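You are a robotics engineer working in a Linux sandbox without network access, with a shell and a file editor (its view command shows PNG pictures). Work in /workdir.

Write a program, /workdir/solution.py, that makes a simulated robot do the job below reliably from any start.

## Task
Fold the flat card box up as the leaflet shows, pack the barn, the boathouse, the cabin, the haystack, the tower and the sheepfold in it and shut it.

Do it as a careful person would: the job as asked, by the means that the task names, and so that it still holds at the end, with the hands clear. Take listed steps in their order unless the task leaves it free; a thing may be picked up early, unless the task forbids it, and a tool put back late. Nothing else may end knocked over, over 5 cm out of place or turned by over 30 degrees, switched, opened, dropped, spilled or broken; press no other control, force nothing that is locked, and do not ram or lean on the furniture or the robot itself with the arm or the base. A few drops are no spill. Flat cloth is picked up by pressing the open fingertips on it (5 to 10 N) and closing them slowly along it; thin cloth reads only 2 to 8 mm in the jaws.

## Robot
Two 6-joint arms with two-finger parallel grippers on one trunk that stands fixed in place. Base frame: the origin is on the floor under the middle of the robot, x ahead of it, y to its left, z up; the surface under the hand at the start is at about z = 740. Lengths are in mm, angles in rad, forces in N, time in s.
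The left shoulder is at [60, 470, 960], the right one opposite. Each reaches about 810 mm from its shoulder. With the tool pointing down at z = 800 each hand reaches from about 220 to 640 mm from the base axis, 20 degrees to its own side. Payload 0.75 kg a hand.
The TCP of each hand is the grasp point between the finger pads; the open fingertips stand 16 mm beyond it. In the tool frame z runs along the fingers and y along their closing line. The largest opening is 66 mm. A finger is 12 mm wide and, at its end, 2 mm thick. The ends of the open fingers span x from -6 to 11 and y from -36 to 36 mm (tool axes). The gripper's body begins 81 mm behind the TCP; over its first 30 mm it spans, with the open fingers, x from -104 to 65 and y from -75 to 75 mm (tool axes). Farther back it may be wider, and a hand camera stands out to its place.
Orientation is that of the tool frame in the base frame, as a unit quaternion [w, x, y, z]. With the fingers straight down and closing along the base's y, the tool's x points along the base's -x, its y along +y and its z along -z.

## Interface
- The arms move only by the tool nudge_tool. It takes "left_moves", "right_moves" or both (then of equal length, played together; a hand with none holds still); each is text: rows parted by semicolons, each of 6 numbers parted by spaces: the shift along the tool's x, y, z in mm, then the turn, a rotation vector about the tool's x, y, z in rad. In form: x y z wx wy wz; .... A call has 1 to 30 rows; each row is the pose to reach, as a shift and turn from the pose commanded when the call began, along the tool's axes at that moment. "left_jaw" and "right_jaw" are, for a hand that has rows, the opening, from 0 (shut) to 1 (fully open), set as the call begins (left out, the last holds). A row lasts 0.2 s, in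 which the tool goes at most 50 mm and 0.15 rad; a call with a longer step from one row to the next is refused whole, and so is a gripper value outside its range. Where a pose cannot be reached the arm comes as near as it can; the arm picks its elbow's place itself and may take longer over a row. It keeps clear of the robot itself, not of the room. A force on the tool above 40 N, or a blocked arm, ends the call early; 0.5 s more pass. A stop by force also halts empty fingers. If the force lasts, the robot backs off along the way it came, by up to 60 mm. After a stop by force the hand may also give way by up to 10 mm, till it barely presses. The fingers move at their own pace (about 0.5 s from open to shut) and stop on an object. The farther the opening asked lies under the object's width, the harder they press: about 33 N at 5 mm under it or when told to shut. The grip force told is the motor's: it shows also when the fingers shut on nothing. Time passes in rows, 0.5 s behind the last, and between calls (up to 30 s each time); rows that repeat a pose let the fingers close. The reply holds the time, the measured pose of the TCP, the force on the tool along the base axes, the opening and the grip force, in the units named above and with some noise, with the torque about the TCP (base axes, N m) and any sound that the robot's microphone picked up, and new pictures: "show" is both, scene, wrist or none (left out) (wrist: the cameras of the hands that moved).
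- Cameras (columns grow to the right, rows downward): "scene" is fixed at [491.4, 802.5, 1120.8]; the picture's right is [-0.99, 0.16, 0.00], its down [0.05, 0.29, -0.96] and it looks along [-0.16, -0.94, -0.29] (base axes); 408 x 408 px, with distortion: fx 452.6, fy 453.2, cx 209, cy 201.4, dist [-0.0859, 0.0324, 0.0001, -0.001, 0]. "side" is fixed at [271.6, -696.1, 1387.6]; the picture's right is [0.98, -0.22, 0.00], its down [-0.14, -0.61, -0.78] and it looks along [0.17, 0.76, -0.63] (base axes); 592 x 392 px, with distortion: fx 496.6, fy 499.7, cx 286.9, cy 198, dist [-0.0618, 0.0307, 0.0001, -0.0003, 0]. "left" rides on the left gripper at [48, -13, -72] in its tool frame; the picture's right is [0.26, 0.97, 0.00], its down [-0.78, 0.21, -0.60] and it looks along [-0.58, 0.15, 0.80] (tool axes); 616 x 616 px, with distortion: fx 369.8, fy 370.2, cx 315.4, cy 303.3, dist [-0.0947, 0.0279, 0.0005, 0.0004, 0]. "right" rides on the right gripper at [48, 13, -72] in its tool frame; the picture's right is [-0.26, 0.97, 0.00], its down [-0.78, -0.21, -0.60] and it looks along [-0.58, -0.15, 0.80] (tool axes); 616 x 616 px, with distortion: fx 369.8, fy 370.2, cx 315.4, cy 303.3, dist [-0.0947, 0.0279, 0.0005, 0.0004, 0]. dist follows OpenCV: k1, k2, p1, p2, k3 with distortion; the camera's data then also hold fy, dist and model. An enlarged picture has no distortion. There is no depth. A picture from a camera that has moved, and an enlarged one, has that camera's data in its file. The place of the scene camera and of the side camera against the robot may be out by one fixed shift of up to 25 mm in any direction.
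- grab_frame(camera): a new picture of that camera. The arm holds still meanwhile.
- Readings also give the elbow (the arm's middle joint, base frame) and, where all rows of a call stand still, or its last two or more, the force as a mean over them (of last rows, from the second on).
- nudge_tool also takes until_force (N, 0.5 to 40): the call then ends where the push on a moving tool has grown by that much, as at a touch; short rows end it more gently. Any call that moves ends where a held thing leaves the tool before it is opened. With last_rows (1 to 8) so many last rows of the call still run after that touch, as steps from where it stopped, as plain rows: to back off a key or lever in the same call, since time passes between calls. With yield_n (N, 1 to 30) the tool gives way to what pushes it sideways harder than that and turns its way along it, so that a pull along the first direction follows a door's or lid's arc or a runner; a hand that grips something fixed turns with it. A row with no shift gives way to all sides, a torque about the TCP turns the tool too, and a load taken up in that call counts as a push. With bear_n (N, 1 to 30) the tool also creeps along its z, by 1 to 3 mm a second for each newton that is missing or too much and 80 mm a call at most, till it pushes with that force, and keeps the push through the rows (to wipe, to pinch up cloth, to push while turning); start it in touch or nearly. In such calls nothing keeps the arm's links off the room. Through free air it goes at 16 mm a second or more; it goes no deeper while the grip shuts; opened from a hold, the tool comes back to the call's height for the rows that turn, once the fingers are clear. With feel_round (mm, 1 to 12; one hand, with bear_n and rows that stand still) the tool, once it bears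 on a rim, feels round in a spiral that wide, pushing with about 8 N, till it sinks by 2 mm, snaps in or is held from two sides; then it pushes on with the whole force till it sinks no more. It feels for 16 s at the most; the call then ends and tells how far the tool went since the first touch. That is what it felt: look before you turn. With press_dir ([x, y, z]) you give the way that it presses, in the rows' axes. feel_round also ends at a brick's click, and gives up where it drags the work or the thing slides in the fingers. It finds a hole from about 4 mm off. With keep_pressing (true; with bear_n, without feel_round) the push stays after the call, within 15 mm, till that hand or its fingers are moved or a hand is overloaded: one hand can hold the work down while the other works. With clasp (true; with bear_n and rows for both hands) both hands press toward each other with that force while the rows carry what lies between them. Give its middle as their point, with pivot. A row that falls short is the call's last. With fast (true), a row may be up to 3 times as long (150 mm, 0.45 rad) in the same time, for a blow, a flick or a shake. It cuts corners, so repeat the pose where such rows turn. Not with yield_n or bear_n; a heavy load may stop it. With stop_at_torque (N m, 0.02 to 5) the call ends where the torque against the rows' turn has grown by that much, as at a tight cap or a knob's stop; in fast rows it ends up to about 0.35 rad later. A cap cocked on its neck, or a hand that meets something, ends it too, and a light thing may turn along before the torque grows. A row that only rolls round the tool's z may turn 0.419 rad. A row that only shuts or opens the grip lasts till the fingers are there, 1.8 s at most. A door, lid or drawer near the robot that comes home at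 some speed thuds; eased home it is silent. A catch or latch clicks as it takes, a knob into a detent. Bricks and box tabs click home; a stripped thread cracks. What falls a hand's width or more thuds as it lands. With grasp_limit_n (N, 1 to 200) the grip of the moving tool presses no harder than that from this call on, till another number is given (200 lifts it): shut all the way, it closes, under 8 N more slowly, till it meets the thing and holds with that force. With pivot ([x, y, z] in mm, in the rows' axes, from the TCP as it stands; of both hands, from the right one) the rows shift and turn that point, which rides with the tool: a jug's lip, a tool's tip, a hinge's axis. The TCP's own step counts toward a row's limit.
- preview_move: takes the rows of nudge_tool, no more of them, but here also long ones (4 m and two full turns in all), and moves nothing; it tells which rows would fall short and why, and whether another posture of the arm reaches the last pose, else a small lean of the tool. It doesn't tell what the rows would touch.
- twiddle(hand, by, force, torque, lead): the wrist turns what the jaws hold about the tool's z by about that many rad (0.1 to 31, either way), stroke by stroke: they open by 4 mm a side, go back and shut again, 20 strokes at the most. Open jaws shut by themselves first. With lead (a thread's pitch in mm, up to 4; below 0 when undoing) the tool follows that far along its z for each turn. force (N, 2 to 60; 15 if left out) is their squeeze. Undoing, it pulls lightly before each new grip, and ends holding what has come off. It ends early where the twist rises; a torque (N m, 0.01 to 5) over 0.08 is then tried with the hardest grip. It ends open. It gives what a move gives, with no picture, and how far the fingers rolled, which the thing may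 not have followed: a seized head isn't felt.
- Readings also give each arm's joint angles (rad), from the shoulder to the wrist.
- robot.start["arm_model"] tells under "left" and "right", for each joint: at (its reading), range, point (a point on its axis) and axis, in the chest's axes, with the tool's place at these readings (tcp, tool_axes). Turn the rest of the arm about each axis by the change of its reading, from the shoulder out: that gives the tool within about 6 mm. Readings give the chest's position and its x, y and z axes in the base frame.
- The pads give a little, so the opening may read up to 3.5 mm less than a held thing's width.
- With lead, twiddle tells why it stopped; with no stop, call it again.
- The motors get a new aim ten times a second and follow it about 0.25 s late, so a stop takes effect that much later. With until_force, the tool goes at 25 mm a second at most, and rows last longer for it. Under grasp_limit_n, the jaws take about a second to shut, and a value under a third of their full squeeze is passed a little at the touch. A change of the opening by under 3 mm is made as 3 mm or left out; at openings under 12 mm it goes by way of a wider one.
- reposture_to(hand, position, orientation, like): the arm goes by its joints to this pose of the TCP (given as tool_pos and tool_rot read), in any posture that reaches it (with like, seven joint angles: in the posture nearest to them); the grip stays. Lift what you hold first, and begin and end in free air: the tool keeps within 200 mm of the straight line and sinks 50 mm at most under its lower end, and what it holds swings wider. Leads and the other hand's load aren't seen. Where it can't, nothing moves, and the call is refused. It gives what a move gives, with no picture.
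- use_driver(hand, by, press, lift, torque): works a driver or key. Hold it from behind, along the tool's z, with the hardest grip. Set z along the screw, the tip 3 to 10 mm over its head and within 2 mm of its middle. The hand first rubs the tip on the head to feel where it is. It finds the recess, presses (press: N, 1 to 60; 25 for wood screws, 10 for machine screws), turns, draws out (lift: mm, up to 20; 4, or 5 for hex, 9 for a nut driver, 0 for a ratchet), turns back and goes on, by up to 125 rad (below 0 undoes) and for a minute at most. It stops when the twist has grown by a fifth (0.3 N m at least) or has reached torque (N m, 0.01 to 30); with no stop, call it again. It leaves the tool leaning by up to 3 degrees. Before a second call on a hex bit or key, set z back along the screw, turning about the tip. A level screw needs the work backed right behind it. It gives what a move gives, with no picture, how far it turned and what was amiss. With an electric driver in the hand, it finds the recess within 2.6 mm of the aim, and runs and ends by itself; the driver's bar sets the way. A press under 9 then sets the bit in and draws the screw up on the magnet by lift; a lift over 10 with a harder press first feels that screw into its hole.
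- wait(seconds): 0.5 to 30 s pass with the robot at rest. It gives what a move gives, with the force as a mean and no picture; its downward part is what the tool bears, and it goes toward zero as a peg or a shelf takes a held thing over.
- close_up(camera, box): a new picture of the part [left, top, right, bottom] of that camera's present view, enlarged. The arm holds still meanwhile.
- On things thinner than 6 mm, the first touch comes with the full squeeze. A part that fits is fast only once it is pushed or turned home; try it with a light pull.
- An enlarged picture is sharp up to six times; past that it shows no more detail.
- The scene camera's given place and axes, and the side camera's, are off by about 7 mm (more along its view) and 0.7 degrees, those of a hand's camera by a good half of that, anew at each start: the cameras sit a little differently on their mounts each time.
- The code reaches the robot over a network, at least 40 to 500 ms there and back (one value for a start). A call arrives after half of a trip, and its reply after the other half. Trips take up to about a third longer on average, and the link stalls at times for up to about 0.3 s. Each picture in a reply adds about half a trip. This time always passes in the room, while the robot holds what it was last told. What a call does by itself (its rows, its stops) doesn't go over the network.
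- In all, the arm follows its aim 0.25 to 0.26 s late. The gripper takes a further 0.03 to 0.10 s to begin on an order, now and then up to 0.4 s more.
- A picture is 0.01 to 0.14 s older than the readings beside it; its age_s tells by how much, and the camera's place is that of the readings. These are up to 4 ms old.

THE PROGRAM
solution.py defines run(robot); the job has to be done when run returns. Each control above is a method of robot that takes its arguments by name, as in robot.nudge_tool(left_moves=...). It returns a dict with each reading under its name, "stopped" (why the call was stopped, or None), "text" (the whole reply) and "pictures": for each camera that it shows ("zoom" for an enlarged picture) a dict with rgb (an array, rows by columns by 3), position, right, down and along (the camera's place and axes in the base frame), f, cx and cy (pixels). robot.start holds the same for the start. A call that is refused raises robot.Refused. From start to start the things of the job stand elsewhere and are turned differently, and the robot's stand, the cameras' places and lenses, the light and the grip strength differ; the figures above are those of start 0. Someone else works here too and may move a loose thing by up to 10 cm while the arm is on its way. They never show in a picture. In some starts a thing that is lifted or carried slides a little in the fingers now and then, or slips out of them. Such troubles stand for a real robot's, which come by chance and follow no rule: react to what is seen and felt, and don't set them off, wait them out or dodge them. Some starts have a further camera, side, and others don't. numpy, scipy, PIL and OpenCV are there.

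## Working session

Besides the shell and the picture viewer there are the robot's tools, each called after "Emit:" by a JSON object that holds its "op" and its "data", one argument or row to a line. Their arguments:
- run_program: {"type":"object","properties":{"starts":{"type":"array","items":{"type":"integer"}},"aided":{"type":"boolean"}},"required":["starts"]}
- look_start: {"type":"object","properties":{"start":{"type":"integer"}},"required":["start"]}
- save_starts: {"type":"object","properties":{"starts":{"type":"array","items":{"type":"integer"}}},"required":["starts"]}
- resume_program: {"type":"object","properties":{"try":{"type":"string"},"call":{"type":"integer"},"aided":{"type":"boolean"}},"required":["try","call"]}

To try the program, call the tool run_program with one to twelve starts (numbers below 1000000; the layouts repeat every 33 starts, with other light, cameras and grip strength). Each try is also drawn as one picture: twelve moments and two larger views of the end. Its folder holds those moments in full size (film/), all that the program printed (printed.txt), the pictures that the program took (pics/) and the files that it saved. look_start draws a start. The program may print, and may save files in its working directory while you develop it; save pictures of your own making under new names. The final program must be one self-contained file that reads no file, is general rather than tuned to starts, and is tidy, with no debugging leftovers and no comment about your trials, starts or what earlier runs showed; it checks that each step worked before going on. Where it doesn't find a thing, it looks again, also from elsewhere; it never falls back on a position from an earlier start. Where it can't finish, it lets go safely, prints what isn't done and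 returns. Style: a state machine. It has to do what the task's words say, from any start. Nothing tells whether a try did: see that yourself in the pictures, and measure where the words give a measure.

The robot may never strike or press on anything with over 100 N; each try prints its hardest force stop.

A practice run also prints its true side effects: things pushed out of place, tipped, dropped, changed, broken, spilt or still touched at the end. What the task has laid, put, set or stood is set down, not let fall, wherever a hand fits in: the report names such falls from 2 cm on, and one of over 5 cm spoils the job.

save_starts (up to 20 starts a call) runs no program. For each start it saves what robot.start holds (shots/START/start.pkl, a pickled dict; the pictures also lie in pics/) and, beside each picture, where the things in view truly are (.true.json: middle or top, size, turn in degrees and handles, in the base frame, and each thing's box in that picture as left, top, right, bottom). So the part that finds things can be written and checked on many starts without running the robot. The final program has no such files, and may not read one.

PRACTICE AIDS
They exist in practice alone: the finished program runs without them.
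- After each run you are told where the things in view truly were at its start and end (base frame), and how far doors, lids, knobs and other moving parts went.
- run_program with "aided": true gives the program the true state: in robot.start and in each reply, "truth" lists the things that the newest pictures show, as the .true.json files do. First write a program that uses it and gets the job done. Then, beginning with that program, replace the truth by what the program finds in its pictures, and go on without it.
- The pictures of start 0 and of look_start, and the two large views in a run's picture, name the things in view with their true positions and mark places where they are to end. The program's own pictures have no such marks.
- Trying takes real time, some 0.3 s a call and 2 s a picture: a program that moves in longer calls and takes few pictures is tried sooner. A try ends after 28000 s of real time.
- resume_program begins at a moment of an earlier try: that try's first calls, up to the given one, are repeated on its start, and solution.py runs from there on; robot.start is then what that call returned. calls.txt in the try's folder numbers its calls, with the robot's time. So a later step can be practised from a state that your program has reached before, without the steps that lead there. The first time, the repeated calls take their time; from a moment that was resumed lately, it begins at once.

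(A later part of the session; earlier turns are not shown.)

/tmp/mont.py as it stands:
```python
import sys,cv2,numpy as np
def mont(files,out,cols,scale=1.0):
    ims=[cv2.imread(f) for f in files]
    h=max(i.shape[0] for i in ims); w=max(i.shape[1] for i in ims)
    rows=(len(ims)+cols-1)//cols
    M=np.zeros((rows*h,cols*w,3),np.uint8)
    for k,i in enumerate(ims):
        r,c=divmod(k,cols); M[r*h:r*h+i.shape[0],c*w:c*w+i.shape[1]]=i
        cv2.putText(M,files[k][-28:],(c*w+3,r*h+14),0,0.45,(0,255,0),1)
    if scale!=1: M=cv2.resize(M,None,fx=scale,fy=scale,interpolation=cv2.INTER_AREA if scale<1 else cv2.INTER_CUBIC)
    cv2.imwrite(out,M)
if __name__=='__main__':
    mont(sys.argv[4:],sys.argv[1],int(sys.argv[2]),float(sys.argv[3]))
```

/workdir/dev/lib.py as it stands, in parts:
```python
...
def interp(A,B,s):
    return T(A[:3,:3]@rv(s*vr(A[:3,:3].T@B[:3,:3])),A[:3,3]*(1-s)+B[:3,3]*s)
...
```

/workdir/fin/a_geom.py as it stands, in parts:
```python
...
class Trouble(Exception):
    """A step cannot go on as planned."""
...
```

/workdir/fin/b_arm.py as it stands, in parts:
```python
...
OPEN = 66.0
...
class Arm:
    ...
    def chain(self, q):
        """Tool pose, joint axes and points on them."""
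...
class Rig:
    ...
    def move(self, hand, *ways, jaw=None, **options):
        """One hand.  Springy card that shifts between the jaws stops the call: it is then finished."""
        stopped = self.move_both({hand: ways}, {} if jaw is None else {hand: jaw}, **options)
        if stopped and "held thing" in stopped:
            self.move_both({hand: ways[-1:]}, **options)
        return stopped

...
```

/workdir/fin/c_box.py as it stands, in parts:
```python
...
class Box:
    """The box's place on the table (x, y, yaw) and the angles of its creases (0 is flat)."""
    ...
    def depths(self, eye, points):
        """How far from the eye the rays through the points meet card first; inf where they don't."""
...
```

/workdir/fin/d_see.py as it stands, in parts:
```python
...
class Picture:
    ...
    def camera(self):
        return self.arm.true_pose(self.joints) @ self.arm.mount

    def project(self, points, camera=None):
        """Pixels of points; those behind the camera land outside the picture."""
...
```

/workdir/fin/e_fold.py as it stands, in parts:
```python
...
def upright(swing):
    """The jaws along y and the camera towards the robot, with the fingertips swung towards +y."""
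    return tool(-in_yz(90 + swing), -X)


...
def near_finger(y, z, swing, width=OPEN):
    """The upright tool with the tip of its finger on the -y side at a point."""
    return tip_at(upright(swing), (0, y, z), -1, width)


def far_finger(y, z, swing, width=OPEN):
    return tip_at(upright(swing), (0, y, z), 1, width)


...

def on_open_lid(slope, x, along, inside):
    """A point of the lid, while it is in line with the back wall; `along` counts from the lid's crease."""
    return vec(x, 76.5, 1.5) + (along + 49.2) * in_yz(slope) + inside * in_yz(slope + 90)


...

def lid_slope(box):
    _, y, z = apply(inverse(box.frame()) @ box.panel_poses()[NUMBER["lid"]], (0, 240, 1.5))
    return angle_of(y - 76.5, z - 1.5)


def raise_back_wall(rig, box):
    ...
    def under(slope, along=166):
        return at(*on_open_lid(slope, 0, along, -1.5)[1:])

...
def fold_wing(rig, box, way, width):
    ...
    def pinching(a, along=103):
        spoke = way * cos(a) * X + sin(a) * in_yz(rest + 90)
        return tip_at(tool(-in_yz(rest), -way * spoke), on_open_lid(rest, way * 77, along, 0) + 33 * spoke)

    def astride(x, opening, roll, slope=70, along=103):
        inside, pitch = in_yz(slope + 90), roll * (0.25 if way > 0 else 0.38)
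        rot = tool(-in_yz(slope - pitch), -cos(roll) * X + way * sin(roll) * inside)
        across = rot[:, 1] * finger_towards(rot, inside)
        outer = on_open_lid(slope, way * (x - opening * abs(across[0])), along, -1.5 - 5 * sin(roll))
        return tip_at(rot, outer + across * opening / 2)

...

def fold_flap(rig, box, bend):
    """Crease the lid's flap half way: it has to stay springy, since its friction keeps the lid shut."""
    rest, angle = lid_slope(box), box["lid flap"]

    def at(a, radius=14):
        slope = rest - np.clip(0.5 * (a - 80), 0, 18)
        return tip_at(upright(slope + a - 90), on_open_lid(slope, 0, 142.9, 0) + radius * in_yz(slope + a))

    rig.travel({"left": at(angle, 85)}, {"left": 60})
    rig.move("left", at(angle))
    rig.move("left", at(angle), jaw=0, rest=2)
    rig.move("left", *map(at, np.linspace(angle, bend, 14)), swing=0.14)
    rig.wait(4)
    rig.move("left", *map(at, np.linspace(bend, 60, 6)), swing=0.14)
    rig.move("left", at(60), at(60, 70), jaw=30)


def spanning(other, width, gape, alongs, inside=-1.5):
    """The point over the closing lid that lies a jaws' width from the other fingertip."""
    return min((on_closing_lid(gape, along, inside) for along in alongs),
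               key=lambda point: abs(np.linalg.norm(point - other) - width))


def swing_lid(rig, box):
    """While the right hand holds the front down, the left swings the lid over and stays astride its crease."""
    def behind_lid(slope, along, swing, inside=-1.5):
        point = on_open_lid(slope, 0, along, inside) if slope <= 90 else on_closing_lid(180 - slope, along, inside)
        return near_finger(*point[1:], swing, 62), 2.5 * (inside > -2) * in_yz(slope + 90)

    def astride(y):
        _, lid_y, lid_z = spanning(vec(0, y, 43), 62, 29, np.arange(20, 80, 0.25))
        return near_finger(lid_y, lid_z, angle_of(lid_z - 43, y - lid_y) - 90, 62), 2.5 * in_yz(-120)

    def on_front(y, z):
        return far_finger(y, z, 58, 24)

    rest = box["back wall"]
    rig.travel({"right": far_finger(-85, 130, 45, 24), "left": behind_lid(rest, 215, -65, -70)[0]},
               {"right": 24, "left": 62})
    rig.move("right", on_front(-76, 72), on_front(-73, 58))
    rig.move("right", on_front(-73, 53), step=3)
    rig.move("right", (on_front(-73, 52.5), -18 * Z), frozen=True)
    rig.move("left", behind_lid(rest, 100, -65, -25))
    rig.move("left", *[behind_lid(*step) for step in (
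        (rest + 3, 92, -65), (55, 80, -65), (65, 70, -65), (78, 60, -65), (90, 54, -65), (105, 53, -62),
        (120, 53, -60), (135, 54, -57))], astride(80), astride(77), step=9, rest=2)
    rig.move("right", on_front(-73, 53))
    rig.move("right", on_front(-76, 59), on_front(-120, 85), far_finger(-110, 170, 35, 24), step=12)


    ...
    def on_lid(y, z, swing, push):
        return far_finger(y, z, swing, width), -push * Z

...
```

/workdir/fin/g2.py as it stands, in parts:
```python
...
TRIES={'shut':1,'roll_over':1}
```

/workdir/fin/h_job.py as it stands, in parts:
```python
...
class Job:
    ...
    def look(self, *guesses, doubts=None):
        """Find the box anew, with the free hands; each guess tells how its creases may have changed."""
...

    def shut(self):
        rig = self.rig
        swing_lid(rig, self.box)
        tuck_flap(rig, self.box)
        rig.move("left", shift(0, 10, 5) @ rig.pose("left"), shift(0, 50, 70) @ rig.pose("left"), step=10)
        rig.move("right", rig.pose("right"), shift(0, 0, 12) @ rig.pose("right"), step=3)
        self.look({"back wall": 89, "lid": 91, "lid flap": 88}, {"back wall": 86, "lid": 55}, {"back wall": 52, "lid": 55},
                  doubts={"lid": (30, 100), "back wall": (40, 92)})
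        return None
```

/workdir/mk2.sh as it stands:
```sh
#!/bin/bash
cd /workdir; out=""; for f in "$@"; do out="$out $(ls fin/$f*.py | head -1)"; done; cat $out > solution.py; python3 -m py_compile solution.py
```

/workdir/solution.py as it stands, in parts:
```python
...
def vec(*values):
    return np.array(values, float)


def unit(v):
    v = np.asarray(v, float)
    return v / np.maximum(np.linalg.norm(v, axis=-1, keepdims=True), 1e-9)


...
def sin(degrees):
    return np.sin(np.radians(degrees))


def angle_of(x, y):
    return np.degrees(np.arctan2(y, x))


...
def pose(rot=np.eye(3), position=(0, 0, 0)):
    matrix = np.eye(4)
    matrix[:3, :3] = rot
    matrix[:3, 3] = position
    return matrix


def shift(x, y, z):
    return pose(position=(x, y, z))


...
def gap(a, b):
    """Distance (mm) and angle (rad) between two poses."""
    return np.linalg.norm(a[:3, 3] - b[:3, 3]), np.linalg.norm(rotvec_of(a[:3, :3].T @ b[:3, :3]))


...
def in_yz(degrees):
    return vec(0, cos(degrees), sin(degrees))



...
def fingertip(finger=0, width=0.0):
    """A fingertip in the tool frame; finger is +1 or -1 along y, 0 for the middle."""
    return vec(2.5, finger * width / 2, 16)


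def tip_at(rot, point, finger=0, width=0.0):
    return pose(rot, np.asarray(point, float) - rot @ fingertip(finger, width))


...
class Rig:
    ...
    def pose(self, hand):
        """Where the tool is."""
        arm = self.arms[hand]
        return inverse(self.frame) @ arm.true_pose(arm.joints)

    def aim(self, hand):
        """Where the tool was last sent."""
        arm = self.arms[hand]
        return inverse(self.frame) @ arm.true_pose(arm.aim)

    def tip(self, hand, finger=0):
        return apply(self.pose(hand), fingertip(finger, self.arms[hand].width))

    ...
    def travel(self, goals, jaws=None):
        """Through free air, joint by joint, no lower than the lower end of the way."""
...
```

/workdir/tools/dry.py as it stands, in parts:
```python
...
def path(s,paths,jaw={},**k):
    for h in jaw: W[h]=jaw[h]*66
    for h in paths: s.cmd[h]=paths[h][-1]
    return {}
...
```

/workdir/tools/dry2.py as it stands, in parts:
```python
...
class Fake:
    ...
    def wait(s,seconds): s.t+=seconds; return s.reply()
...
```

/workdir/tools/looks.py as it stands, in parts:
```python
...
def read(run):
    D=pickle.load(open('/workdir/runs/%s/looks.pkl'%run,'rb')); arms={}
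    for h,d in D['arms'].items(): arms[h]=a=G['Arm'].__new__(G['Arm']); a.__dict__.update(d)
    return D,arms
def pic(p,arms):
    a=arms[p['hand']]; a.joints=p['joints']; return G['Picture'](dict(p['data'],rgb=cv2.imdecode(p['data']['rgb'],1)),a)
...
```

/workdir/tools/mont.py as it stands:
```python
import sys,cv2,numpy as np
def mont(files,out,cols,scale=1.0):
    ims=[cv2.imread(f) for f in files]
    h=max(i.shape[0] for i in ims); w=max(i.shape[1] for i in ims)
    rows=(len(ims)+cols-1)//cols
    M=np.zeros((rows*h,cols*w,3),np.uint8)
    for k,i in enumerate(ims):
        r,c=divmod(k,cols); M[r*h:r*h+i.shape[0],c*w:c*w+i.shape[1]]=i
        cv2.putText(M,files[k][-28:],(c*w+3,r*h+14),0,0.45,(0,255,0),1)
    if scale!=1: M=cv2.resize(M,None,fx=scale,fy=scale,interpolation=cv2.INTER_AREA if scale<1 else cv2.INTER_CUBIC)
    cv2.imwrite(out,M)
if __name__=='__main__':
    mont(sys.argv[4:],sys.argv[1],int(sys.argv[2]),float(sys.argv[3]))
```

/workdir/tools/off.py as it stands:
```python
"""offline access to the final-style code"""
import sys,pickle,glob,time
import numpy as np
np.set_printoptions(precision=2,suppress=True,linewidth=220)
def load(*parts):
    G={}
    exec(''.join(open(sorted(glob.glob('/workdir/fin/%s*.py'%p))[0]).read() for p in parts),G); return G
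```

View /workdir/v/a.png

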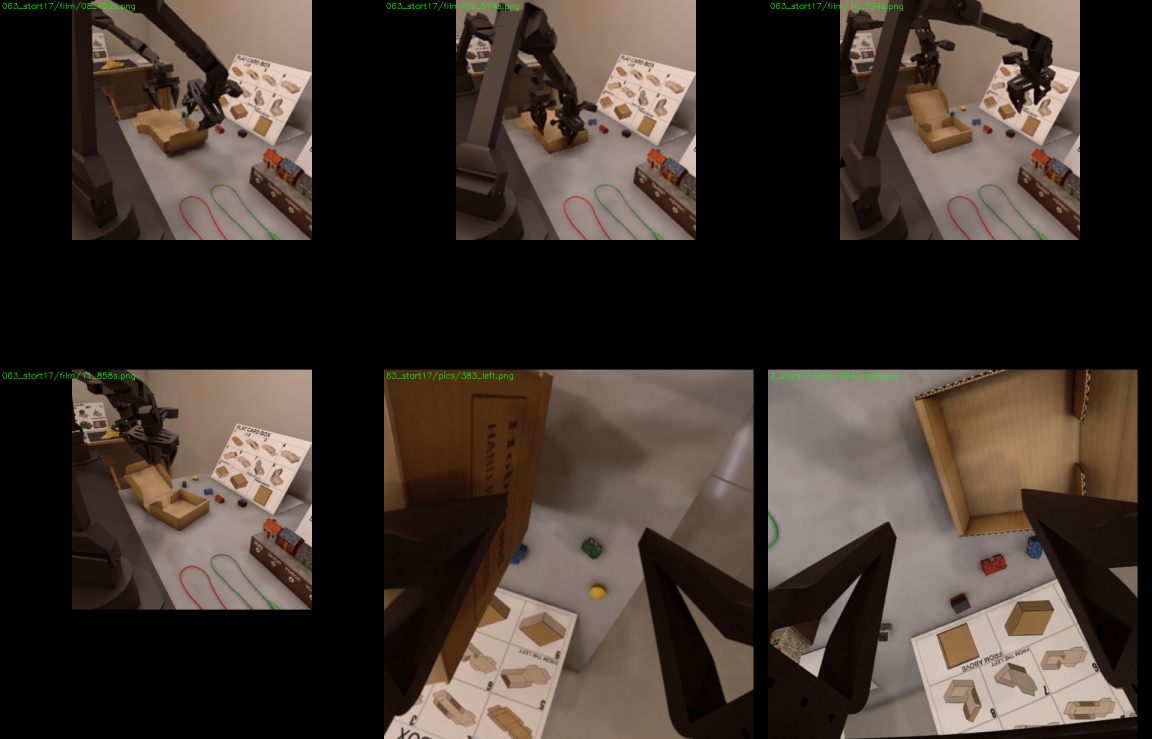

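```bash
cd /workdir && python3 - <<'E'
s=open('fin/e_fold.py').read()
open('/tmp/e_keep.py','w').write(s)
a=s.index('    rig.move("left", *[behind_lid(*step) for step in (\n'); b=s.index('    rig.move("right", on_front(-73, 53))\n    rig.move("right", on_front(-76, 59)')
s=s[:a]+'''    for step in ((rest + 3, 92, -65), (55, 80, -65), (65, 70, -65), (78, 60, -65), (90, 54, -65), (105, 53, -62), (120, 53, -60), (135, 54, -57)):
        rig.move("left", behind_lid(*step), step=9)
    rig.move("left", astride(80), astride(77), step=9, rest=2)
'''+s[b:]
open('fin/e_fold.py','w').write(s)
E
cat > fin/g1.py <<'E'
RESUME=('063_start17','shut1'); TRIES={'shut':1}
D=dict(at=(0,-10,70),r=170,cam='scene',show='BW lid F'); SPY={'swing_lid':D}
def tuck_flap(*a): raise Trouble('x')
E
./mk2.sh a_ b_ c_ d_ e_ h_ z_ g1; cp /tmp/e_keep.py fin/e_fold.py
```

```text
(no output)
```

Emit:
{"op": "resume_program", "data": {
  "try": "063_start17",
  "call": 314,
  "aided": true
}}

```text
start 17: the program ran to its end; ended at 840 s after 34 calls; force stops 0; side effects: post box lid is still touched; post box flap is still touched; picture: runs/064_start17/film.png
truly, at the start (base frame, mm): flat card box middle [396.0, -165.0, 741.0], turned 28.0 degrees; barn middle [563.0, -101.0, 752.0], turned -91.0 degrees; flat card box inside top [396.0, -163.0, 743.0], turned 28.0 degrees; boathouse middle [557.0, -19.0, 752.0], turned 169.0 degrees; cabin middle [472.0, 94.0, 751.0], turned -131.0 degrees; haystack middle [578.0, 141.0, 752.0], turned -179.0 degrees; tower middle [623.0, -176.0, 751.0], turned -81.0 degrees; sheepfold middle [632.0, -330.0, 748.0], turned 152.0 degrees; flat card box right lid wing middle [387.0, 57.0, 741.0], turned to 0.0 degrees (shut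 90.0, open 0.0); flat card box lid middle [304.0, 9.0, 741.0], turned to -0.0 degrees (shut 90.0, open 0.0); flat card box lid flap middle [261.0, 90.0, 741.0], turned to 0.0 degrees (shut 90.0, open 0.0); flat card box right back ear middle [443.0, -26.0, 741.0], turned to 0.0 degrees (shut 90.0, open 0.0); flat card box back wall middle [349.0, -75.0, 741.0], turned to -0.0 degrees (shut 90.0, open 0.0); flat card box left lid wing middle [218.0, -33.0, 741.0], turned to 0.0 degrees (shut 90.0, open 0.0); flat card box left side middle [303.0, -215.0, 741.0], turned to -0.0 degrees (shut 90.0, open 0.0); flat card box left back ear middle [256.0, -126.0, 741.0], turned to 0.0 degrees (shut 90.0, open 0.0)
truly, at the end (base frame, mm): flat card box middle [372.0, -205.0, 741.0], turned -1.0 degrees; barn middle [564.0, -100.0, 752.0], turned -89.0 degrees; flat card box inside top [372.0, -203.0, 743.0], turned -1.0 degrees; boathouse middle [557.0, -19.0, 752.0], turned 169.0 degrees; cabin middle [495.0, 100.0, 751.0], turned -115.0 degrees; haystack middle [578.0, 141.0, 752.0], turned -179.0 degrees; tower middle [623.0, -176.0, 751.0], turned -81.0 degrees; sheepfold middle [632.0, -330.0, 748.0], turned 152.0 degrees; flat card box lid middle [374.0, -56.0, 838.0], turned to 1.0 degrees (shut 90.0, open 0.0); flat card box lid flap middle [375.0, -21.0, 914.0], turned to 59.4 degrees (shut 90.0, open 0.0); flat card box right lid wing middle [451.0, -70.0, 852.0], turned to 89.1 degrees (shut 90.0, open 0.0); flat card box left lid wing middle [297.0, -67.0, 851.0], turned to 90.4 degrees (shut 90.0, open 0.0); flat card box back wall middle [373.0, -113.0, 761.0], turned to 52.4 degrees (shut 90.0, open 0.0); flat card box right back ear middle [427.0, -133.0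, 766.0], turned to 90.8 degrees (shut 90.0, open 0.0); flat card box wall top middle [371.0, -278.0, 790.0], turned to 92.7 degrees (shut 90.0, open 0.0); flat card box left back ear middle [319.0, -132.0, 766.0], turned to 92.8 degrees (shut 90.0, open 0.0)
truly, parts that move: flat card box right lid wing turns from 90 (shut) to 0 (open) degrees: 0 at the start, 0 to 158.3 on the way, 89.1 at the end; flat card box lid turns from 90 (shut) to 0 (open) degrees: -0 at the start, -4.3 to 4.9 on the way, 1 at the end; flat card box lid flap turns from 90 (shut) to 0 (open) degrees: 0 at the start, -14.2 to 107.1 on the way, 59.4 at the end; flat card box right back ear turns from 90 (shut) to 0 (open) degrees: 0 at the start, -78.9 to 154.9 on the way, 90.8 at the end; flat card box back wall turns from 90 (shut) to 0 (open) degrees: -0 at the start, -0.6 to 91.6 on the way, 52.4 at the end; flat card box left lid wing turns from 90 (shut) to 0 (open) degrees: 0 at the start, -0.2 to 159.6 on the way, 90.4 at the end; flat card box left side turns from 90 (shut) to 0 (open) degrees: -0 at the start, -0 to 159.7 on the way, 90.1 at the end; flat card box left back ear turns from 90 (shut) to 0 (open) degrees: 0 at the start, -74.8 to 157.7 on the way, 92.8 at the end
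```

```bash
cd /workdir && d=$(ls -d runs/* | tail -1); head -17 $d/o.txt | cut -c1-200; python3 tools/mont.py v/a.png 4 0.55 $(ls $d/pics/*zoom*.png | tail -13 | head -12)
```

```text
shut1 c314 t0
 c318 @1151 r w24.5 [  0.7 -84.2  38.9] [-71.2  59.7] lag [-0.7 -1.7 -1.5] box [-0.2 -0.9  0.3] F 59
 c320 @1152 r w24.5 [  1.2 -83.4  33.7] [-70.5  54.5] lag [-1.2 -2.4 -1.3] box [-0.2 -0.9  0.3] F 59
 c322 @1153 r w26.2 [ -0.1 -84.5  28.9] [-70.6  51.2] lag [ 0.  -1.8  2.3] box [-0.2 -0.9 -0.7] F 59
 c324 @1154 l w61.9 [  1.4 204.4  82.6] [230.   26.3] lag [-1.4  1.6 -2.3] box [-0.2 -0.9 -0.7] lid -0 F 59
 c326 @1156 l w61.9 [ -0.2 175.5 100.2] [200.8  43.7] lag [ 0.3  4.3 -1.7] box [-0.2 -0.9 -0.7] lid -0 F 59
 c328 @1156 l w61.9 [ -0.1 147.5 109. ] [172.9  52.5] lag [ 0.3  4.7 -2.2] box [-0.2 -0.9 -0.7] lid 1 F 59
 c330 @1156 l w61.9 [ -0.8 124.8 112.4] [150.3  56. ] lag [ 1.   3.7 -3.2] box [-0.2 -0.9 -0.7] BW 67 lid 2
 c332 @1156 l w61.9 [ -0.5  97.2 111.2] [122.7  54.8] lag [ 0.7  3.8 -2.9] box [-0.2 -1.9 -0.7] BW 79 lid 3
 c334 @1156 l w61.9 [ -2.1  74.1 107.4] [99.8 51.1] lag [ 2.1  4.1 -2.5] box [-0.2 -1.9 -0.7] BW 90 lid 4
 c336 @1156 l w61.9 [ -2.8  61.3 103.8] [90.  48.9] lag [ 2.6  3.1 -1.3] box [-1.2 -7.9 -0.7] BW 80
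 c338 @1156 l w61.9 [-0.8 48.9 97.7] [79.5 43.9] lag [ 0.8  2.6 -0.2] box [-1.3 -9.9 -1.7] BW 90
 c340 @1156 l w61.9 [ 9.3 42.8 98. ] [75.8 45.6] lag [-9.1 -3.2 -7.7] box [  5.6 -16.   -4.7] BW 91
 c342 @1157 l w60.9 [20.9 38.7 93.6] [87.1 56.6] lag [-19.9 -11.1 -13.6] box [ 13.6 -22.1  -8.7] BW 92
 c344 @1158 r w27.5 [ -2.8 -99.5  14.1] [-84.1  36.9] lag [ 2.2 12.1 16.9] box [ 14.6 -22.1  -8.7] BW 92
  STOP c345 row 9 (right hand): the held thing left the  1159
 c348 @1159 r w23.8 [  -1.2 -129.8  153.3] [-110.3  166.9] lag [1.1 0.2 3. ] box [ -10.1 -140.8   -2.7] BW 52 lid 1 F 59
```

```bash
cd /workdir && python3 - <<'E'
import re
s=open('fin/e_fold.py').read()
a=s.index('def on_open_lid'); b=s.index('def lid_slope')
s=s[:a]+'''def on_lid(wall, lid, along, inside=-1.5, x=0):
    """A point of the lid, for these angles of the back wall and of the lid's crease, from which `along` counts."""
    return vec(x, 76.5, 1.5) + 49.2 * in_yz(wall) + along * in_yz(wall + lid) + inside * in_yz(wall + lid + 90)


'''+s[b:]
s=s.replace('on_open_lid(slope, 0, along, -1.5)[1:]','on_lid(slope, 0, along)[1:]')
s=s.replace('on_open_lid(rest, way * 77, along, 0)','on_lid(rest, 0, along, 0, way * 77)')
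s=s.replace('on_open_lid(slope, way * (x - opening * abs(across[0])), along, -1.5 - 5 * sin(roll))','on_lid(slope, 0, along, -1.5 - 5 * sin(roll), way * (x - opening * abs(across[0])))')
a=s.index('def fold_flap')
s=s[:a]+'''def fold_flap(rig, box, bend):
    """Crease the lid's flap half way: it has to stay springy, since its friction keeps the lid shut."""
    rest, angle = vec(box["back wall"], box["lid"]), box["lid flap"]

    def at(a, radius=14):
        """The lid is drawn back where the flap would point too far forward."""
        excess = np.clip(0.5 * (a - 80), 0, 18) + rest[1] * np.clip((a - 10) / 50, 0, 1)
        wall, lid = rest - excess * unit(rest) / unit(rest).sum()
        return tip_at(upright(wall + lid + a - 90), on_lid(wall, lid, 142.9, 0) + radius * in_yz(wall + lid + a))

    rig.travel({"left": at(angle, 85)}, {"left": 60})
    rig.move("left", at(angle))
    rig.move("left", at(angle), jaw=0, rest=2)
    rig.move("left", *map(at, np.linspace(angle, bend, 14)), swing=0.14)
    rig.wait(4)
    rig.move("left", *map(at, np.linspace(bend, 60, 6)), swing=0.14)
    rig.move("left", at(60), at(60, 70), jaw=30)


def spanning(other, width, gape, alongs, inside=-1.5):
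    """The point over the closing lid that lies a jaws' width from the other fingertip."""
    return min((on_lid(90, 90 - gape, along, inside) for along in alongs),
               key=lambda point: abs(np.linalg.norm(point - other) - width))


def swing_lid(rig, box):
    """While the right hand holds the front down, the left swings the lid over and stays astride its crease.

    The fingertip slides down the lid as it pushes, which keeps the box from tipping.  Tells whether it went well.
    """
    def behind(slope, off=0):
        wall = min(slope - box["lid"], 90)
        _, y, z = on_lid(wall, slope - wall, np.interp(slope, (40, 90, 138), (125, 102, 60)), -1.5 - off)
        return near_finger(y, z, np.interp(slope, (90, 138), (-65, -55)), 62), (off == 0) * 2.5 * in_yz(slope + 90)

    def astride(y):
        _, lid_y, lid_z = spanning(vec(0, y, 43), 62, 29, np.arange(20, 80, 0.25))
        return near_finger(lid_y, lid_z, angle_of(lid_z - 43, y - lid_y) - 90, 62), 2.5 * in_yz(-120)

    def on_front(y, z):
        return far_finger(y, z, 39, 16)

    rest = box["back wall"] + box["lid"]
    pushes = [behind(slope) for slope in np.linspace(rest + 3, 138, 12)]
    around = [shift(0, 100, 130) @ behind(rest, 25)[0], shift(0, 70, 30) @ behind(rest, 25)[0], behind(rest, 25)]
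    rig.travel({"right": on_front(-85, 130), "left": around[0]}, {"right": 16, "left": 62})
    rig.move("right", on_front(-77, 72), on_front(-74, 57))
    y = -74 + np.clip(-74 - rig.tip("right", 1)[1], -3, 3)
    rig.move("right", on_front(y, 53), step=3, frozen=True)
    rig.move("right", (on_front(y, 52.5), -18 * Z), (on_front(y, 52.5), 3 * Y - 20 * Z), frozen=True)
    rig.move("left", *around[1:])
    rig.move("left", *pushes, step=9, rest=2)
    swung = gap(rig.pose("left"), rig.aim("left"))[0] < 9 and rig.tip("right", 1)[2] > 45
    if not swung:
        rig.move("left", *pushes[::-1], *around[::-1], step=12)
    rig.move("right", rig.pose("right"))
    rig.move("right", on_front(-77, 59), on_front(-120, 85), far_finger(-120, 170, 35, 16), step=12)
    if swung:
        rig.move("left", astride(80), astride(77), step=6, rest=2)
    return swung


def tuck_flap(rig, box):
    """One fingertip bends the flap in behind the front wall; the other then presses the lid down flush."""
    rest, width = box["lid flap"], 47

    def on_flap(gape, flap, off=0):
        heading = 180 - gape + flap
        near = on_lid(90, 90 - gape, 142.9, 0) + 28 * in_yz(heading) + (1.5 + off) * in_yz(heading - 90)
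        hover = np.interp(flap, (85, 105), (6, 0)) + off
        far = spanning(near, width, gape, np.arange(30, 130, 0.25), -1.5 - hover)
        push = 0.07 * max(flap - rest, 0) * in_yz(heading + 90) - (gape < 20) * Z
        return near_finger(*near[1:], angle_of(*(far - near)[1:]), width), push

    def pressing(y, z, swing, push):
        return far_finger(y, z, swing, width), -push * Z

    rig.move("right", on_flap(27, rest, 35), on_flap(27, rest, 6), jaw=width)
    for bend in (110, 118):
        rig.move("right", *[on_flap(27, a) for a in np.linspace(rest, bend, 8)], step=4, rest=1)
        rig.move("right", on_flap(22, bend), on_flap(17, bend), on_flap(12.5, bend), step=4, rest=2)
        _, y, z = rig.tip("right", 1)
        if angle_of(76.5 - y, z - 52.2) < 16.5:
            rig.move("right", pressing(y, z, 12, 1), pressing(y - 1, z - 2, 0, 2), swing=0.06, rest=1)
            rig.move("right", *[pressing(width - 73, z, 0, push) for z, push in ((58, 3), (52.2, 4), (52.2, 8))],
                     step=3, rest=3)
            return
        rig.move("right", on_flap(27, bend - 15), on_flap(27, rest, 6), step=6)


def let_go_lid(rig):
    """The hands leave by ways that are free also if the lid springs open."""
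    left = rig.pose("left")
    rig.move("left", shift(0, 10, 5) @ left, shift(0, 70, 50) @ left, shift(0, 130, 170) @ left, step=14)
    right = rig.pose("right")
    rig.move("right", right, shift(0, 0, 12) @ right, step=3)
    rig.move("right", shift(0, -50, 60) @ right, shift(0, -70, 150) @ right)
'''
open('fin/e_fold.py','w').write(s)
s=open('fin/h_job.py').read()
a=s.index('    def shut(self):')
s=s[:a]+'''    def shut(self):
        rig = self.rig
        if swing_lid(rig, self.box):
            tuck_flap(rig, self.box)
            let_go_lid(rig)
        self.look({"back wall": 88, "lid": 92, "lid flap": 87}, {"back wall": 52, "lid": 55}, {"back wall": 52},
                  doubts={"lid": (0.1, 100), "back wall": (40, 92)})
        return None
'''
open('fin/h_job.py','w').write(s)
E
./mk2.sh a_ b_ c_ d_ e_ h_ z_ && python3 tools/dry2.py 19 | tail -3
cat > fin/g1.py <<'E'
RESUME=('063_start17','shut1'); TRIES={'shut':1}
D=dict(at=(0,-10,70),r=170,cam='scene',show='BW lid F'); SPY={'swing_lid':D,'tuck_flap':D}
E
./mk2.sh a_ b_ c_ d_ e_ h_ z_ g1; sed -i 's/    rig.move("left", \*pushes, step=9, rest=2)/    for k in (6,8,10,12): rig.move("left", *pushes[(k-2)*(k>6):k], step=9, rest=0)/' solution.py
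```

```text
flap        t 636 -jump -8@1120 hands 82@1120 plate 121@1023 q5 45@1120 room 57@1120 table 63@1023
pack        t 636 
shut        t 676 -jump -8@1152 hands 113@1161 plate 121@1162 q5 34@1162 room 99@1158 street 46@1156 table 34@1157
```

Emit:
{"op": "resume_program", "data": {
  "try": "063_start17",
  "call": 314,
  "aided": true
}}

```text
start 17: the program ran to its end; ended at 849 s after 29 calls; force stops 0; side effects: none; picture: runs/065_start17/film.png
truly, at the start (base frame, mm): flat card box middle [396.0, -165.0, 741.0], turned 28.0 degrees; barn middle [563.0, -101.0, 752.0], turned -91.0 degrees; flat card box inside top [396.0, -163.0, 743.0], turned 28.0 degrees; boathouse middle [557.0, -19.0, 752.0], turned 169.0 degrees; cabin middle [472.0, 94.0, 751.0], turned -131.0 degrees; haystack middle [578.0, 141.0, 752.0], turned -179.0 degrees; tower middle [623.0, -176.0, 751.0], turned -81.0 degrees; sheepfold middle [632.0, -330.0, 748.0], turned 152.0 degrees; flat card box right lid wing middle [387.0, 57.0, 741.0], turned to 0.0 degrees (shut 90.0, open 0.0); flat card box lid middle [304.0, 9.0, 741.0], turned to -0.0 degrees (shut 90.0, open 0.0); flat card box lid flap middle [261.0, 90.0, 741.0], turned to 0.0 degrees (shut 90.0, open 0.0); flat card box right back ear middle [443.0, -26.0, 741.0], turned to 0.0 degrees (shut 90.0, open 0.0); flat card box back wall middle [349.0, -75.0, 741.0], turned to -0.0 degrees (shut 90.0, open 0.0); flat card box left lid wing middle [218.0, -33.0, 741.0], turned to 0.0 degrees (shut 90.0, open 0.0); flat card box left side middle [303.0, -215.0, 741.0], turned to -0.0 degrees (shut 90.0, open 0.0); flat card box left back ear middle [256.0, -126.0, 741.0], turned to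 0.0 degrees (shut 90.0, open 0.0)
truly, at the end (base frame, mm): flat card box middle [382.0, -66.0, 741.0], turned 1.0 degrees; barn middle [564.0, -100.0, 752.0], turned -89.0 degrees; flat card box inside top [382.0, -65.0, 743.0], turned 1.0 degrees; boathouse middle [557.0, -19.0, 752.0], turned 169.0 degrees; cabin middle [495.0, 100.0, 751.0], turned -115.0 degrees; haystack middle [578.0, 141.0, 752.0], turned -179.0 degrees; tower middle [623.0, -176.0, 751.0], turned -81.0 degrees; sheepfold middle [632.0, -330.0, 748.0], turned 152.0 degrees; flat card box lid flap middle [380.0, 64.0, 930.0], turned to 61.5 degrees (shut 90.0, open 0.0); flat card box lid middle [380.0, 61.0, 847.0], turned to 28.0 degrees (shut 90.0, open 0.0); flat card box left lid wing middle [303.0, 43.0, 855.0], turned to 90.4 degrees (shut 90.0, open 0.0); flat card box right lid wing middle [457.0, 45.0, 855.0], turned to 89.2 degrees (shut 90.0, open 0.0); flat card box wall top middle [383.0, -140.0, 790.0], turned to 93.8 degrees (shut 90.0, open 0.0); flat card box front wall middle [383.0, -143.0, 766.0], turned to 89.4 degrees (shut 90.0, open 0.0); flat card box inner wall middle [383.0, -136.0, 766.0], turned to 85.4 degrees (shut 90.0, open 0.0); flat card box left front ear middle [330.0, -141.0, 766.0], turned to 89.6 degrees (shut 90.0, open 0.0)
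truly, parts that move: flat card box right lid wing turns from 90 (shut) to 0 (open) degrees: 0 at the start, 0 to 89.2 on the way, 89.2 at the end; flat card box lid turns from 90 (shut) to 0 (open) degrees: -0 at the start, -0 to 58.1 on the way, 28 at the end; flat card box lid flap turns from 90 (shut) to 0 (open) degrees: 0 at the start, 0 to 62.1 on the way, 61.5 at the end; flat card box right back ear turns from 90 (shut) to 0 (open) degrees: 0 at the start, 0 to 111.1 on the way, 91 at the end; flat card box back wall turns from 90 (shut) to 0 (open) degrees: -0 at the start, -0 to 91.4 on the way, 91.4 at the end; flat card box left lid wing turns from 90 (shut) to 0 (open) degrees: 0 at the start, 0 to 90.5 on the way, 90.4 at the end; flat card box left side turns from 90 (shut) to 0 (open) degrees: -0 at the start, -0 to 90.1 on the way, 89.8 at the end; flat card box left back ear turns from 90 (shut) to 0 (open) degrees: 0 at the start, 0 to 93 on the way, 92.9 at the end
```

```bash
cd /workdir && d=$(ls -d runs/* | tail -1); cat $d/o.txt | cut -c1-200
```

```text
shut1 c314 t0
 c318 @1153 r w15.6 [ -0.2 -84.3  47.8] [-72.2  57.7] lag [ 0.2 -1.9 -0.7] box [-0.2 -0.9  0.3] F 59
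 c320 @1155 r w15.6 [  0.6 -83.2  45.1] [-71.2  55. ] lag [-0.5 -4.7 -2. ] box [-0.2 -0.9  0.3] F 59
 c322 @1156 r w17.3 [  0.9 -85.8  41. ] [-72.3  51.9] lag [-0.8 -3.   1. ] box [-0.2 -0.9  0.3] F 59
 c324 @1157 l w61.9 [  1.6 221.5  98.8] [247.1  42.4] lag [-1.6  2.2 -1.3] box [-0.2 -0.9  0.3] lid 0 F 59
 c326 @1158 l w61.9 [ -1.   83.4 156.1] [108.8  99.7] lag [ 1.2  3.1 -2.2] box [-0.2 -0.9  0.3] lid 5 F 59
 c328 @1158 l w61.9 [ -1.2  53.7 137.6] [82.5 82.8] lag [1.4 2.3 0.4] box [-0.2 -0.9  0.3] BW 91 lid 14
 c330 @1158 l w61.9 [ -1.6  36.5 118.9] [68.5 66. ] lag [ 1.5  2.8 -3.3] box [-0.2 -0.9  0.3] BW 91 lid 31
 c332 @1158 l w60.5 [ -0.2  28.2 111.8] [61.2 61.1] lag [ -0.1   5.7 -19.5] box [ 0.8 -2.9 -0.7] BW 91 lid 58 F 62
 c335 @1161 l w61.9 [ -0.4 322.  227. ] [347.4 170.5] lag [0.6 1.7 0.6] box [ 0.8 -2.9 -0.7] 
 c337 @1162 r w15.6 [  1.5 -83.9  42.8] [-71.8  52.6] lag [-1.1 -1.7 -1.5] box [ 1.8 -0.9 -0.7] 
 c339 @1163 r w15.6 [  -2.6 -132.8  161. ] [-120.1  170. ] lag [ 2.5  0.  -0. ] box [ 1.8 -1.9 -0.7] lid 28 F 62
  q 0.89 n 820 2.1s
  box [381.8 -71.4  -0. ] [-1.  -0.  -0.1] RS 90 LS 91 RFE 85 LFE 85/90 RBE 90 LBE 91 FW 91= WT 96/94 IW 84/85 BW 46 lid 30/28 RW 89= LW 91= F 59/62
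end c343 t848 cpu 3
```

```bash
cd /workdir && python3 - <<'E'
s=open('fin/e_fold.py').read()
s=s.replace('''        return near_finger(y, z, np.interp(slope, (90, 138), (-65, -55)), 62), (off == 0) * 2.5 * in_yz(slope + 90)''','''        swing = -np.degrees(np.arccos(np.clip((85 - y) / 62, 0.42, 1)))
        return near_finger(y, z, swing, 62), (off == 0) * 2.5 * in_yz(slope + 90)''')
s=s.replace('''    y = -74 + np.clip(-74 - rig.tip("right", 1)[1], -3, 3)
    rig.move("right", on_front(y, 53), step=3, frozen=True)
    rig.move("right", (on_front(y, 52.5), -18 * Z), (on_front(y, 52.5), 3 * Y - 20 * Z), frozen=True)
''','''    rig.move("right", on_front(-75, 53), step=3)
    rig.move("right", (on_front(-75, 52.5), -18 * Z), (on_front(-75, 52.5), 3 * Y - 20 * Z), frozen=True)
''').replace('on_front(-77, 72), on_front(-74, 57))','on_front(-77, 72), on_front(-75, 58))')
open('fin/e_fold.py','w').write(s)
E
./mk2.sh a_ b_ c_ d_ e_ h_ z_ g1; sed -i 's/    rig.move("left", \*pushes, step=9, rest=2)/    for k in (8,12): rig.move("left", *pushes[(k-4)*(k>8):k], step=9, rest=0)/' solution.py
```

```text
(no output)
```

Emit:
{"op": "resume_program", "data": {
  "try": "063_start17",
  "call": 314,
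  "aided": true
}}

```text
start 17: the program ran to its end; ended at 862 s after 37 calls; force stops 0; side effects: none; picture: runs/066_start17/film.png
truly, at the start (base frame, mm): flat card box middle [396.0, -165.0, 741.0], turned 28.0 degrees; barn middle [563.0, -101.0, 752.0], turned -91.0 degrees; flat card box inside top [396.0, -163.0, 743.0], turned 28.0 degrees; boathouse middle [557.0, -19.0, 752.0], turned 169.0 degrees; cabin middle [472.0, 94.0, 751.0], turned -131.0 degrees; haystack middle [578.0, 141.0, 752.0], turned -179.0 degrees; tower middle [623.0, -176.0, 751.0], turned -81.0 degrees; sheepfold middle [632.0, -330.0, 748.0], turned 152.0 degrees; flat card box right lid wing middle [387.0, 57.0, 741.0], turned to 0.0 degrees (shut 90.0, open 0.0); flat card box lid middle [304.0, 9.0, 741.0], turned to -0.0 degrees (shut 90.0, open 0.0); flat card box lid flap middle [261.0, 90.0, 741.0], turned to 0.0 degrees (shut 90.0, open 0.0); flat card box right back ear middle [443.0, -26.0, 741.0], turned to 0.0 degrees (shut 90.0, open 0.0); flat card box back wall middle [349.0, -75.0, 741.0], turned to -0.0 degrees (shut 90.0, open 0.0); flat card box left lid wing middle [218.0, -33.0, 741.0], turned to 0.0 degrees (shut 90.0, open 0.0); flat card box left side middle [303.0, -215.0, 741.0], turned to -0.0 degrees (shut 90.0, open 0.0); flat card box left back ear middle [256.0, -126.0, 741.0], turned to 0.0 degrees (shut 90.0, open 0.0)
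truly, at the end (base frame, mm): flat card box middle [380.0, -74.0, 742.0], turned 1.0 degrees; barn middle [564.0, -100.0, 752.0], turned -89.0 degrees; flat card box inside top [380.0, -73.0, 743.0], turned 1.0 degrees; boathouse middle [557.0, -19.0, 752.0], turned 169.0 degrees; cabin middle [495.0, 100.0, 751.0], turned -115.0 degrees; haystack middle [578.0, 141.0, 752.0], turned -179.0 degrees; tower middle [623.0, -176.0, 751.0], turned -81.0 degrees; sheepfold middle [632.0, -330.0, 748.0], turned 152.0 degrees; flat card box wall top middle [381.0, -148.0, 790.0], turned to 93.0 degrees (shut 90.0, open 0.0); flat card box front wall middle [381.0, -151.0, 766.0], turned to 89.4 degrees (shut 90.0, open 0.0); flat card box inner wall middle [381.0, -144.0, 766.0], turned to 86.2 degrees (shut 90.0, open 0.0); flat card box left front ear middle [329.0, -149.0, 766.0], turned to 89.6 degrees (shut 90.0, open 0.0); flat card box lid flap middle [381.0, -139.0, 764.0], turned to 84.6 degrees (shut 90.0, open 0.0); flat card box lid middle [380.0, -67.0, 787.0], turned to 95.0 degrees (shut 90.0, open 0.0); flat card box back wall middle [378.0, 3.0, 766.0], turned to 87.6 degrees (shut 90.0, open 0.0); flat card box left lid wing middle [303.0, -71.0, 768.0], turned to 90.2 degrees (shut 90.0, open 0.0)
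truly, parts that move: flat card box right lid wing turns from 90 (shut) to 0 (open) degrees: 0 at the start, 0 to 89.2 on the way, 89.1 at the end; flat card box lid turns from 90 (shut) to 0 (open) degrees: -0 at the start, -0 to 95.1 on the way, 95 at the end; flat card box lid flap turns from 90 (shut) to 0 (open) degrees: 0 at the start, 0 to 112.9 on the way, 84.6 at the end; flat card box right back ear turns from 90 (shut) to 0 (open) degrees: 0 at the start, 0 to 90.9 on the way, 89.5 at the end; flat card box back wall turns from 90 (shut) to 0 (open) degrees: -0 at the start, -0 to 90.6 on the way, 87.6 at the end; flat card box left lid wing turns from 90 (shut) to 0 (open) degrees: 0 at the start, 0 to 90.5 on the way, 90.2 at the end; flat card box left side turns from 90 (shut) to 0 (open) degrees: -0 at the start, -0 to 90.1 on the way, 90.1 at the end; flat card box left back ear turns from 90 (shut) to 0 (open) degrees: 0 at the start, 0 to 92.9 on the way, 89.4 at the end
```

```bash
cd /workdir && d=$(ls -d runs/* | tail -1); cat $d/o.txt | cut -c1-200
```

```text
shut1 c314 t0
 c318 @1154 r w15.6 [ -0.6 -85.5  49.2] [-73.4  59.1] lag [ 0.5 -1.7 -1.1] box [-0.2 -0.9  0.3] F 59
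 c320 @1155 r w15.6 [ -0.4 -84.4  44. ] [-72.3  53.9] lag [ 0.4 -2.8 -0.9] box [-0.2 -0.9  0.3] F 59
 c322 @1156 r w17.0 [ -0.1 -84.8  41.1] [-71.6  51.8] lag [ 0.2 -3.   1. ] box [-0.2 -0.9  0.3] F 59
 c324 @1157 l w61.9 [  2.  221.4  99.4] [246.9  43. ] lag [-1.9  2.2 -1.9] box [-0.2 -0.9  0.3] lid 0 F 59
 c326 @1158 l w61.9 [ -0.7  54.  137.3] [82.8 82.5] lag [0.8 2.  0.7] box [-0.2 -0.9  0.3] BW 91 lid 15
 c328 @1158 l w61.9 [-1.4 31.2 92.7] [82.9 58.8] lag [ 1.2  1.8 -0.6] box [-0.2 -0.9  0.3] BW 90 lid 49
 c330 @1162 r w15.6 [  0.4 -82.6  42.9] [-70.5  52.8] lag [-0.7 -1.4 -1.5] box [-0.2 -0.9  0.3] BW 91 lid 49
 c332 @1163 r w15.6 [  -2.1 -132.8  159.1] [-120.   168.1] lag [ 2.  -0.2  1.9] box [-0.2 -2.9 -0.7] BW 90 lid 49 F 59
 c334 @1165 l w62.2 [-1.5 25.6 79.4] [75.6 42.4] lag [1.3 1.5 0.5] box [-0.2 -2.9 -0.7] BW 90 lid 61 F 59
 c336 @1184 r w47.6 [ -0.1 -79.4 107.2] [-34.  121.4] lag [ 0.2  0.5 -0.1] box [-0.2 -2.9 -0.7] BW 90 lid 62 F 59
 c338 @1186 r w47.9 [  0.7 -56.   88.5] [-8.8 96.9] lag [-0.7 -0.2 -0.6] box [-0.2 -2.9 -0.7] BW 89 lid 66 F 113
 c340 @1187 r w47.9 [ -0.9 -59.5  55.7] [-15.9  75.7] lag [ 1.  -1.7 -2.2] box [-0.2 -2.9 -0.7] BW 86 lid 82 F 113
 c342 @1190 r w47.6 [ -0.3 -64.8  73.9] [-17.2  73.8] lag [ 0.2  0.5 -0.2] box [-0.2 -2.9 -0.7] BW 86 lid 81 F 92
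 c344 @1191 r w47.3 [ -0.2 -74.6  48.4] [-27.3  48.2] lag [0.3 1.3 3.9] box [-0.3 -8.9 -0.7] BW 88 lid 95 F 85
  q 0.85 n 719 2.0s
  box [378.8 -78.6   0.6] [-2.   0.8  0.5] RS 89 LS 95 RFE 82 LFE 86/90 RBE 83 LBE 87 FW 89= WT 95/93 IW 85= BW 88= lid 94= RW 90 LW 90= F 94/85
end c351 t862 cpu 3
```

```bash
cd /workdir && python3 - <<'E'
s=open('fin/e_fold.py').read()
s=s.replace('''    def pressing(y, z, swing, push):
        return far_finger(y, z, swing, width), -push * Z

''','')
a=s.index('            rig.move("right", pressing(y, z, 12, 1)'); b=s.index('            return\n        rig.move("right", on_flap(27, bend - 15)')
s=s[:a]+'''            rig.move("right", (far_finger(y, z, 12, width), -Z), (far_finger(y - 1, z - 2, 0, width), -2 * Z), swing=0.06)
            to_wall = min(y + 73, OPEN)
            rig.move("right", *[(far_finger(y - 2, height, 0, to_wall), -push * Z)
                                for height, push in ((z - 3, 2), (58, 3), (52.2, 4), (52.2, 8))], jaw=to_wall, step=3, rest=3)
'''+s[b:]
open('fin/e_fold.py','w').write(s)
E
cat > /tmp/col.py <<'E'
import sys; sys.path.insert(0,'/workdir/tools')
import looks as K, cv2, numpy as np
D,arms=K.read('063_start17'); E=D['extra']; P=[K.pic(p,arms) for p in E['pics']]
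ims=[cv2.resize(p.data['rgb'][...,::-1],None,fx=.55,fy=.55,interpolation=cv2.INTER_AREA) for p in P]
cv2.imwrite('/workdir/v/a.png',np.vstack([np.hstack(ims[0::2]),np.hstack(ims[1::2])]))
E
python3 /tmp/col.py
```

```text
(no output)
```

View /workdir/v/a.png

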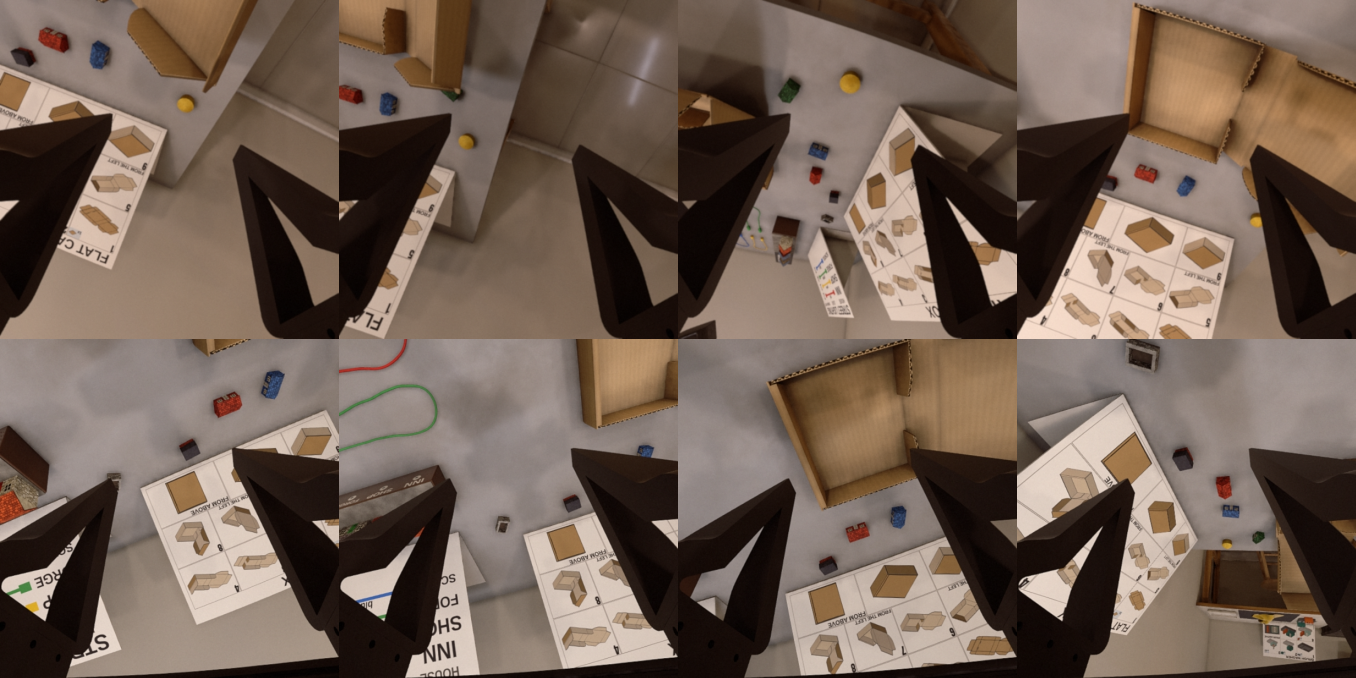

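```bash
cd /workdir && cat > tools/idata.py <<'E'
"""item pictures with truth: sets() -> (run, pics, box, {name:(x,y,yaw)})"""
import sys,glob,os,pickle; sys.path.insert(0,'/workdir/tools')
import looks as K, cv2, numpy as np
NAMES='barn boathouse cabin haystack tower sheepfold'.split()
def sets(pats,extra=True,every=4):
    for run in sorted(r for p in pats for r in glob.glob('/workdir/runs/'+p)):
        run=os.path.basename(run); D,arms=K.read(run); ref=list(pickle.load(open('/workdir/runs/%s/marks.pkl'%run,'rb')).values())[-1]['ref']
        if not ref: continue
        for L in ([D['extra']] if D['extra'] else []) if extra else D['looks'][1::every]:
            if not L['box']: continue
            yield run,[K.pic(p,arms) for p in L['pics']],K.Box(*L['box']),{n:np.r_[L['truth'][n]['centre'][:2],L['truth'][n]['yaw']]+ref[0]*[1,1,0] for n in NAMES if n in L['truth']}
E
cat > /tmp/col.py <<'E'
import sys; sys.path.insert(0,'/workdir/tools')
from idata import *
import itertools
G=K.G; H=dict(zip(NAMES,(24,24,22,24,22,17))); S={n:[] for n in NAMES+['table','card']}
for run,P,box,T in itertools.chain(sets(['063_*']),sets(['063_*','056_*'],False,5)):
    for p in P:
        eye=p.camera()[:3,3]; tex=np.sqrt(np.maximum(cv2.blur(p.light**2,(5,5))-cv2.blur(p.light,(5,5))**2,0))
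        for n,t in T.items():
            pts=G['grid'](np.linspace(-8,8,7),np.linspace(-7,7,7),H[n]/2).reshape(-1,3); W=G['apply'](G['on_table'](*t),pts); u=p.project(W)
            ring=G['apply'](G['on_table'](*t),[30*G['in_xy'](a) for a in range(0,360,15)]); v=p.project(ring)
            if np.isfinite(box.depths(eye,np.vstack([W,ring]))).any() or G['sample'](p.clear,v).mean()<0.7 or u.min()<15 or u.max()>600: continue
            l0=np.median(G['sample'](p.light,v)); 
            S[n].append([np.median(G['sample'](c,u)) for c in (p.warm,p.green,p.light-l0,tex)]+[np.linalg.norm(eye-W[0])]); S['table'].append([np.median(G['sample'](c,v)) for c in (p.warm,p.green,p.light-l0,tex)]+[0])
np.set_printoptions(precision=2,suppress=True,linewidth=200)
for n,s in S.items():
    if s: print('%-10s'%n,len(s),*[np.percentile(np.array(s)[:,k],(3,50,97)) for k in range(4)])
E
python3 /tmp/col.py
```

```text
barn       39 [1.05 1.16 1.22] [-0.32 -0.3  -0.26] [-1.07 -0.92 -0.79] [0.05 0.07 0.1 ]
boathouse  32 [-0.73 -0.66 -0.6 ] [-0.06 -0.04 -0.03] [-0.69 -0.6  -0.46] [0.06 0.08 0.1 ]
cabin      27 [0.04 0.05 0.14] [0.32 0.35 0.39] [-0.72 -0.57 -0.47] [0.05 0.07 0.11]
haystack   44 [0.93 1.04 1.21] [0.32 0.37 0.42] [-0.04  0.12  0.17] [0.02 0.03 0.04]
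tower      31 [-0.03 -0.01  0.17] [-0.09 -0.06 -0.04] [-1.61 -0.84 -0.7 ] [0.02 0.1  0.23]
sheepfold  32 [0.12 0.17 0.29] [-0.01  0.01  0.01] [-0.87 -0.52 -0.36] [0.15 0.19 0.3 ]
table      205 [-0.03 -0.    0.03] [-0.01 -0.    0.  ] [-0.  0.  0.] [0.01 0.01 0.04]
```

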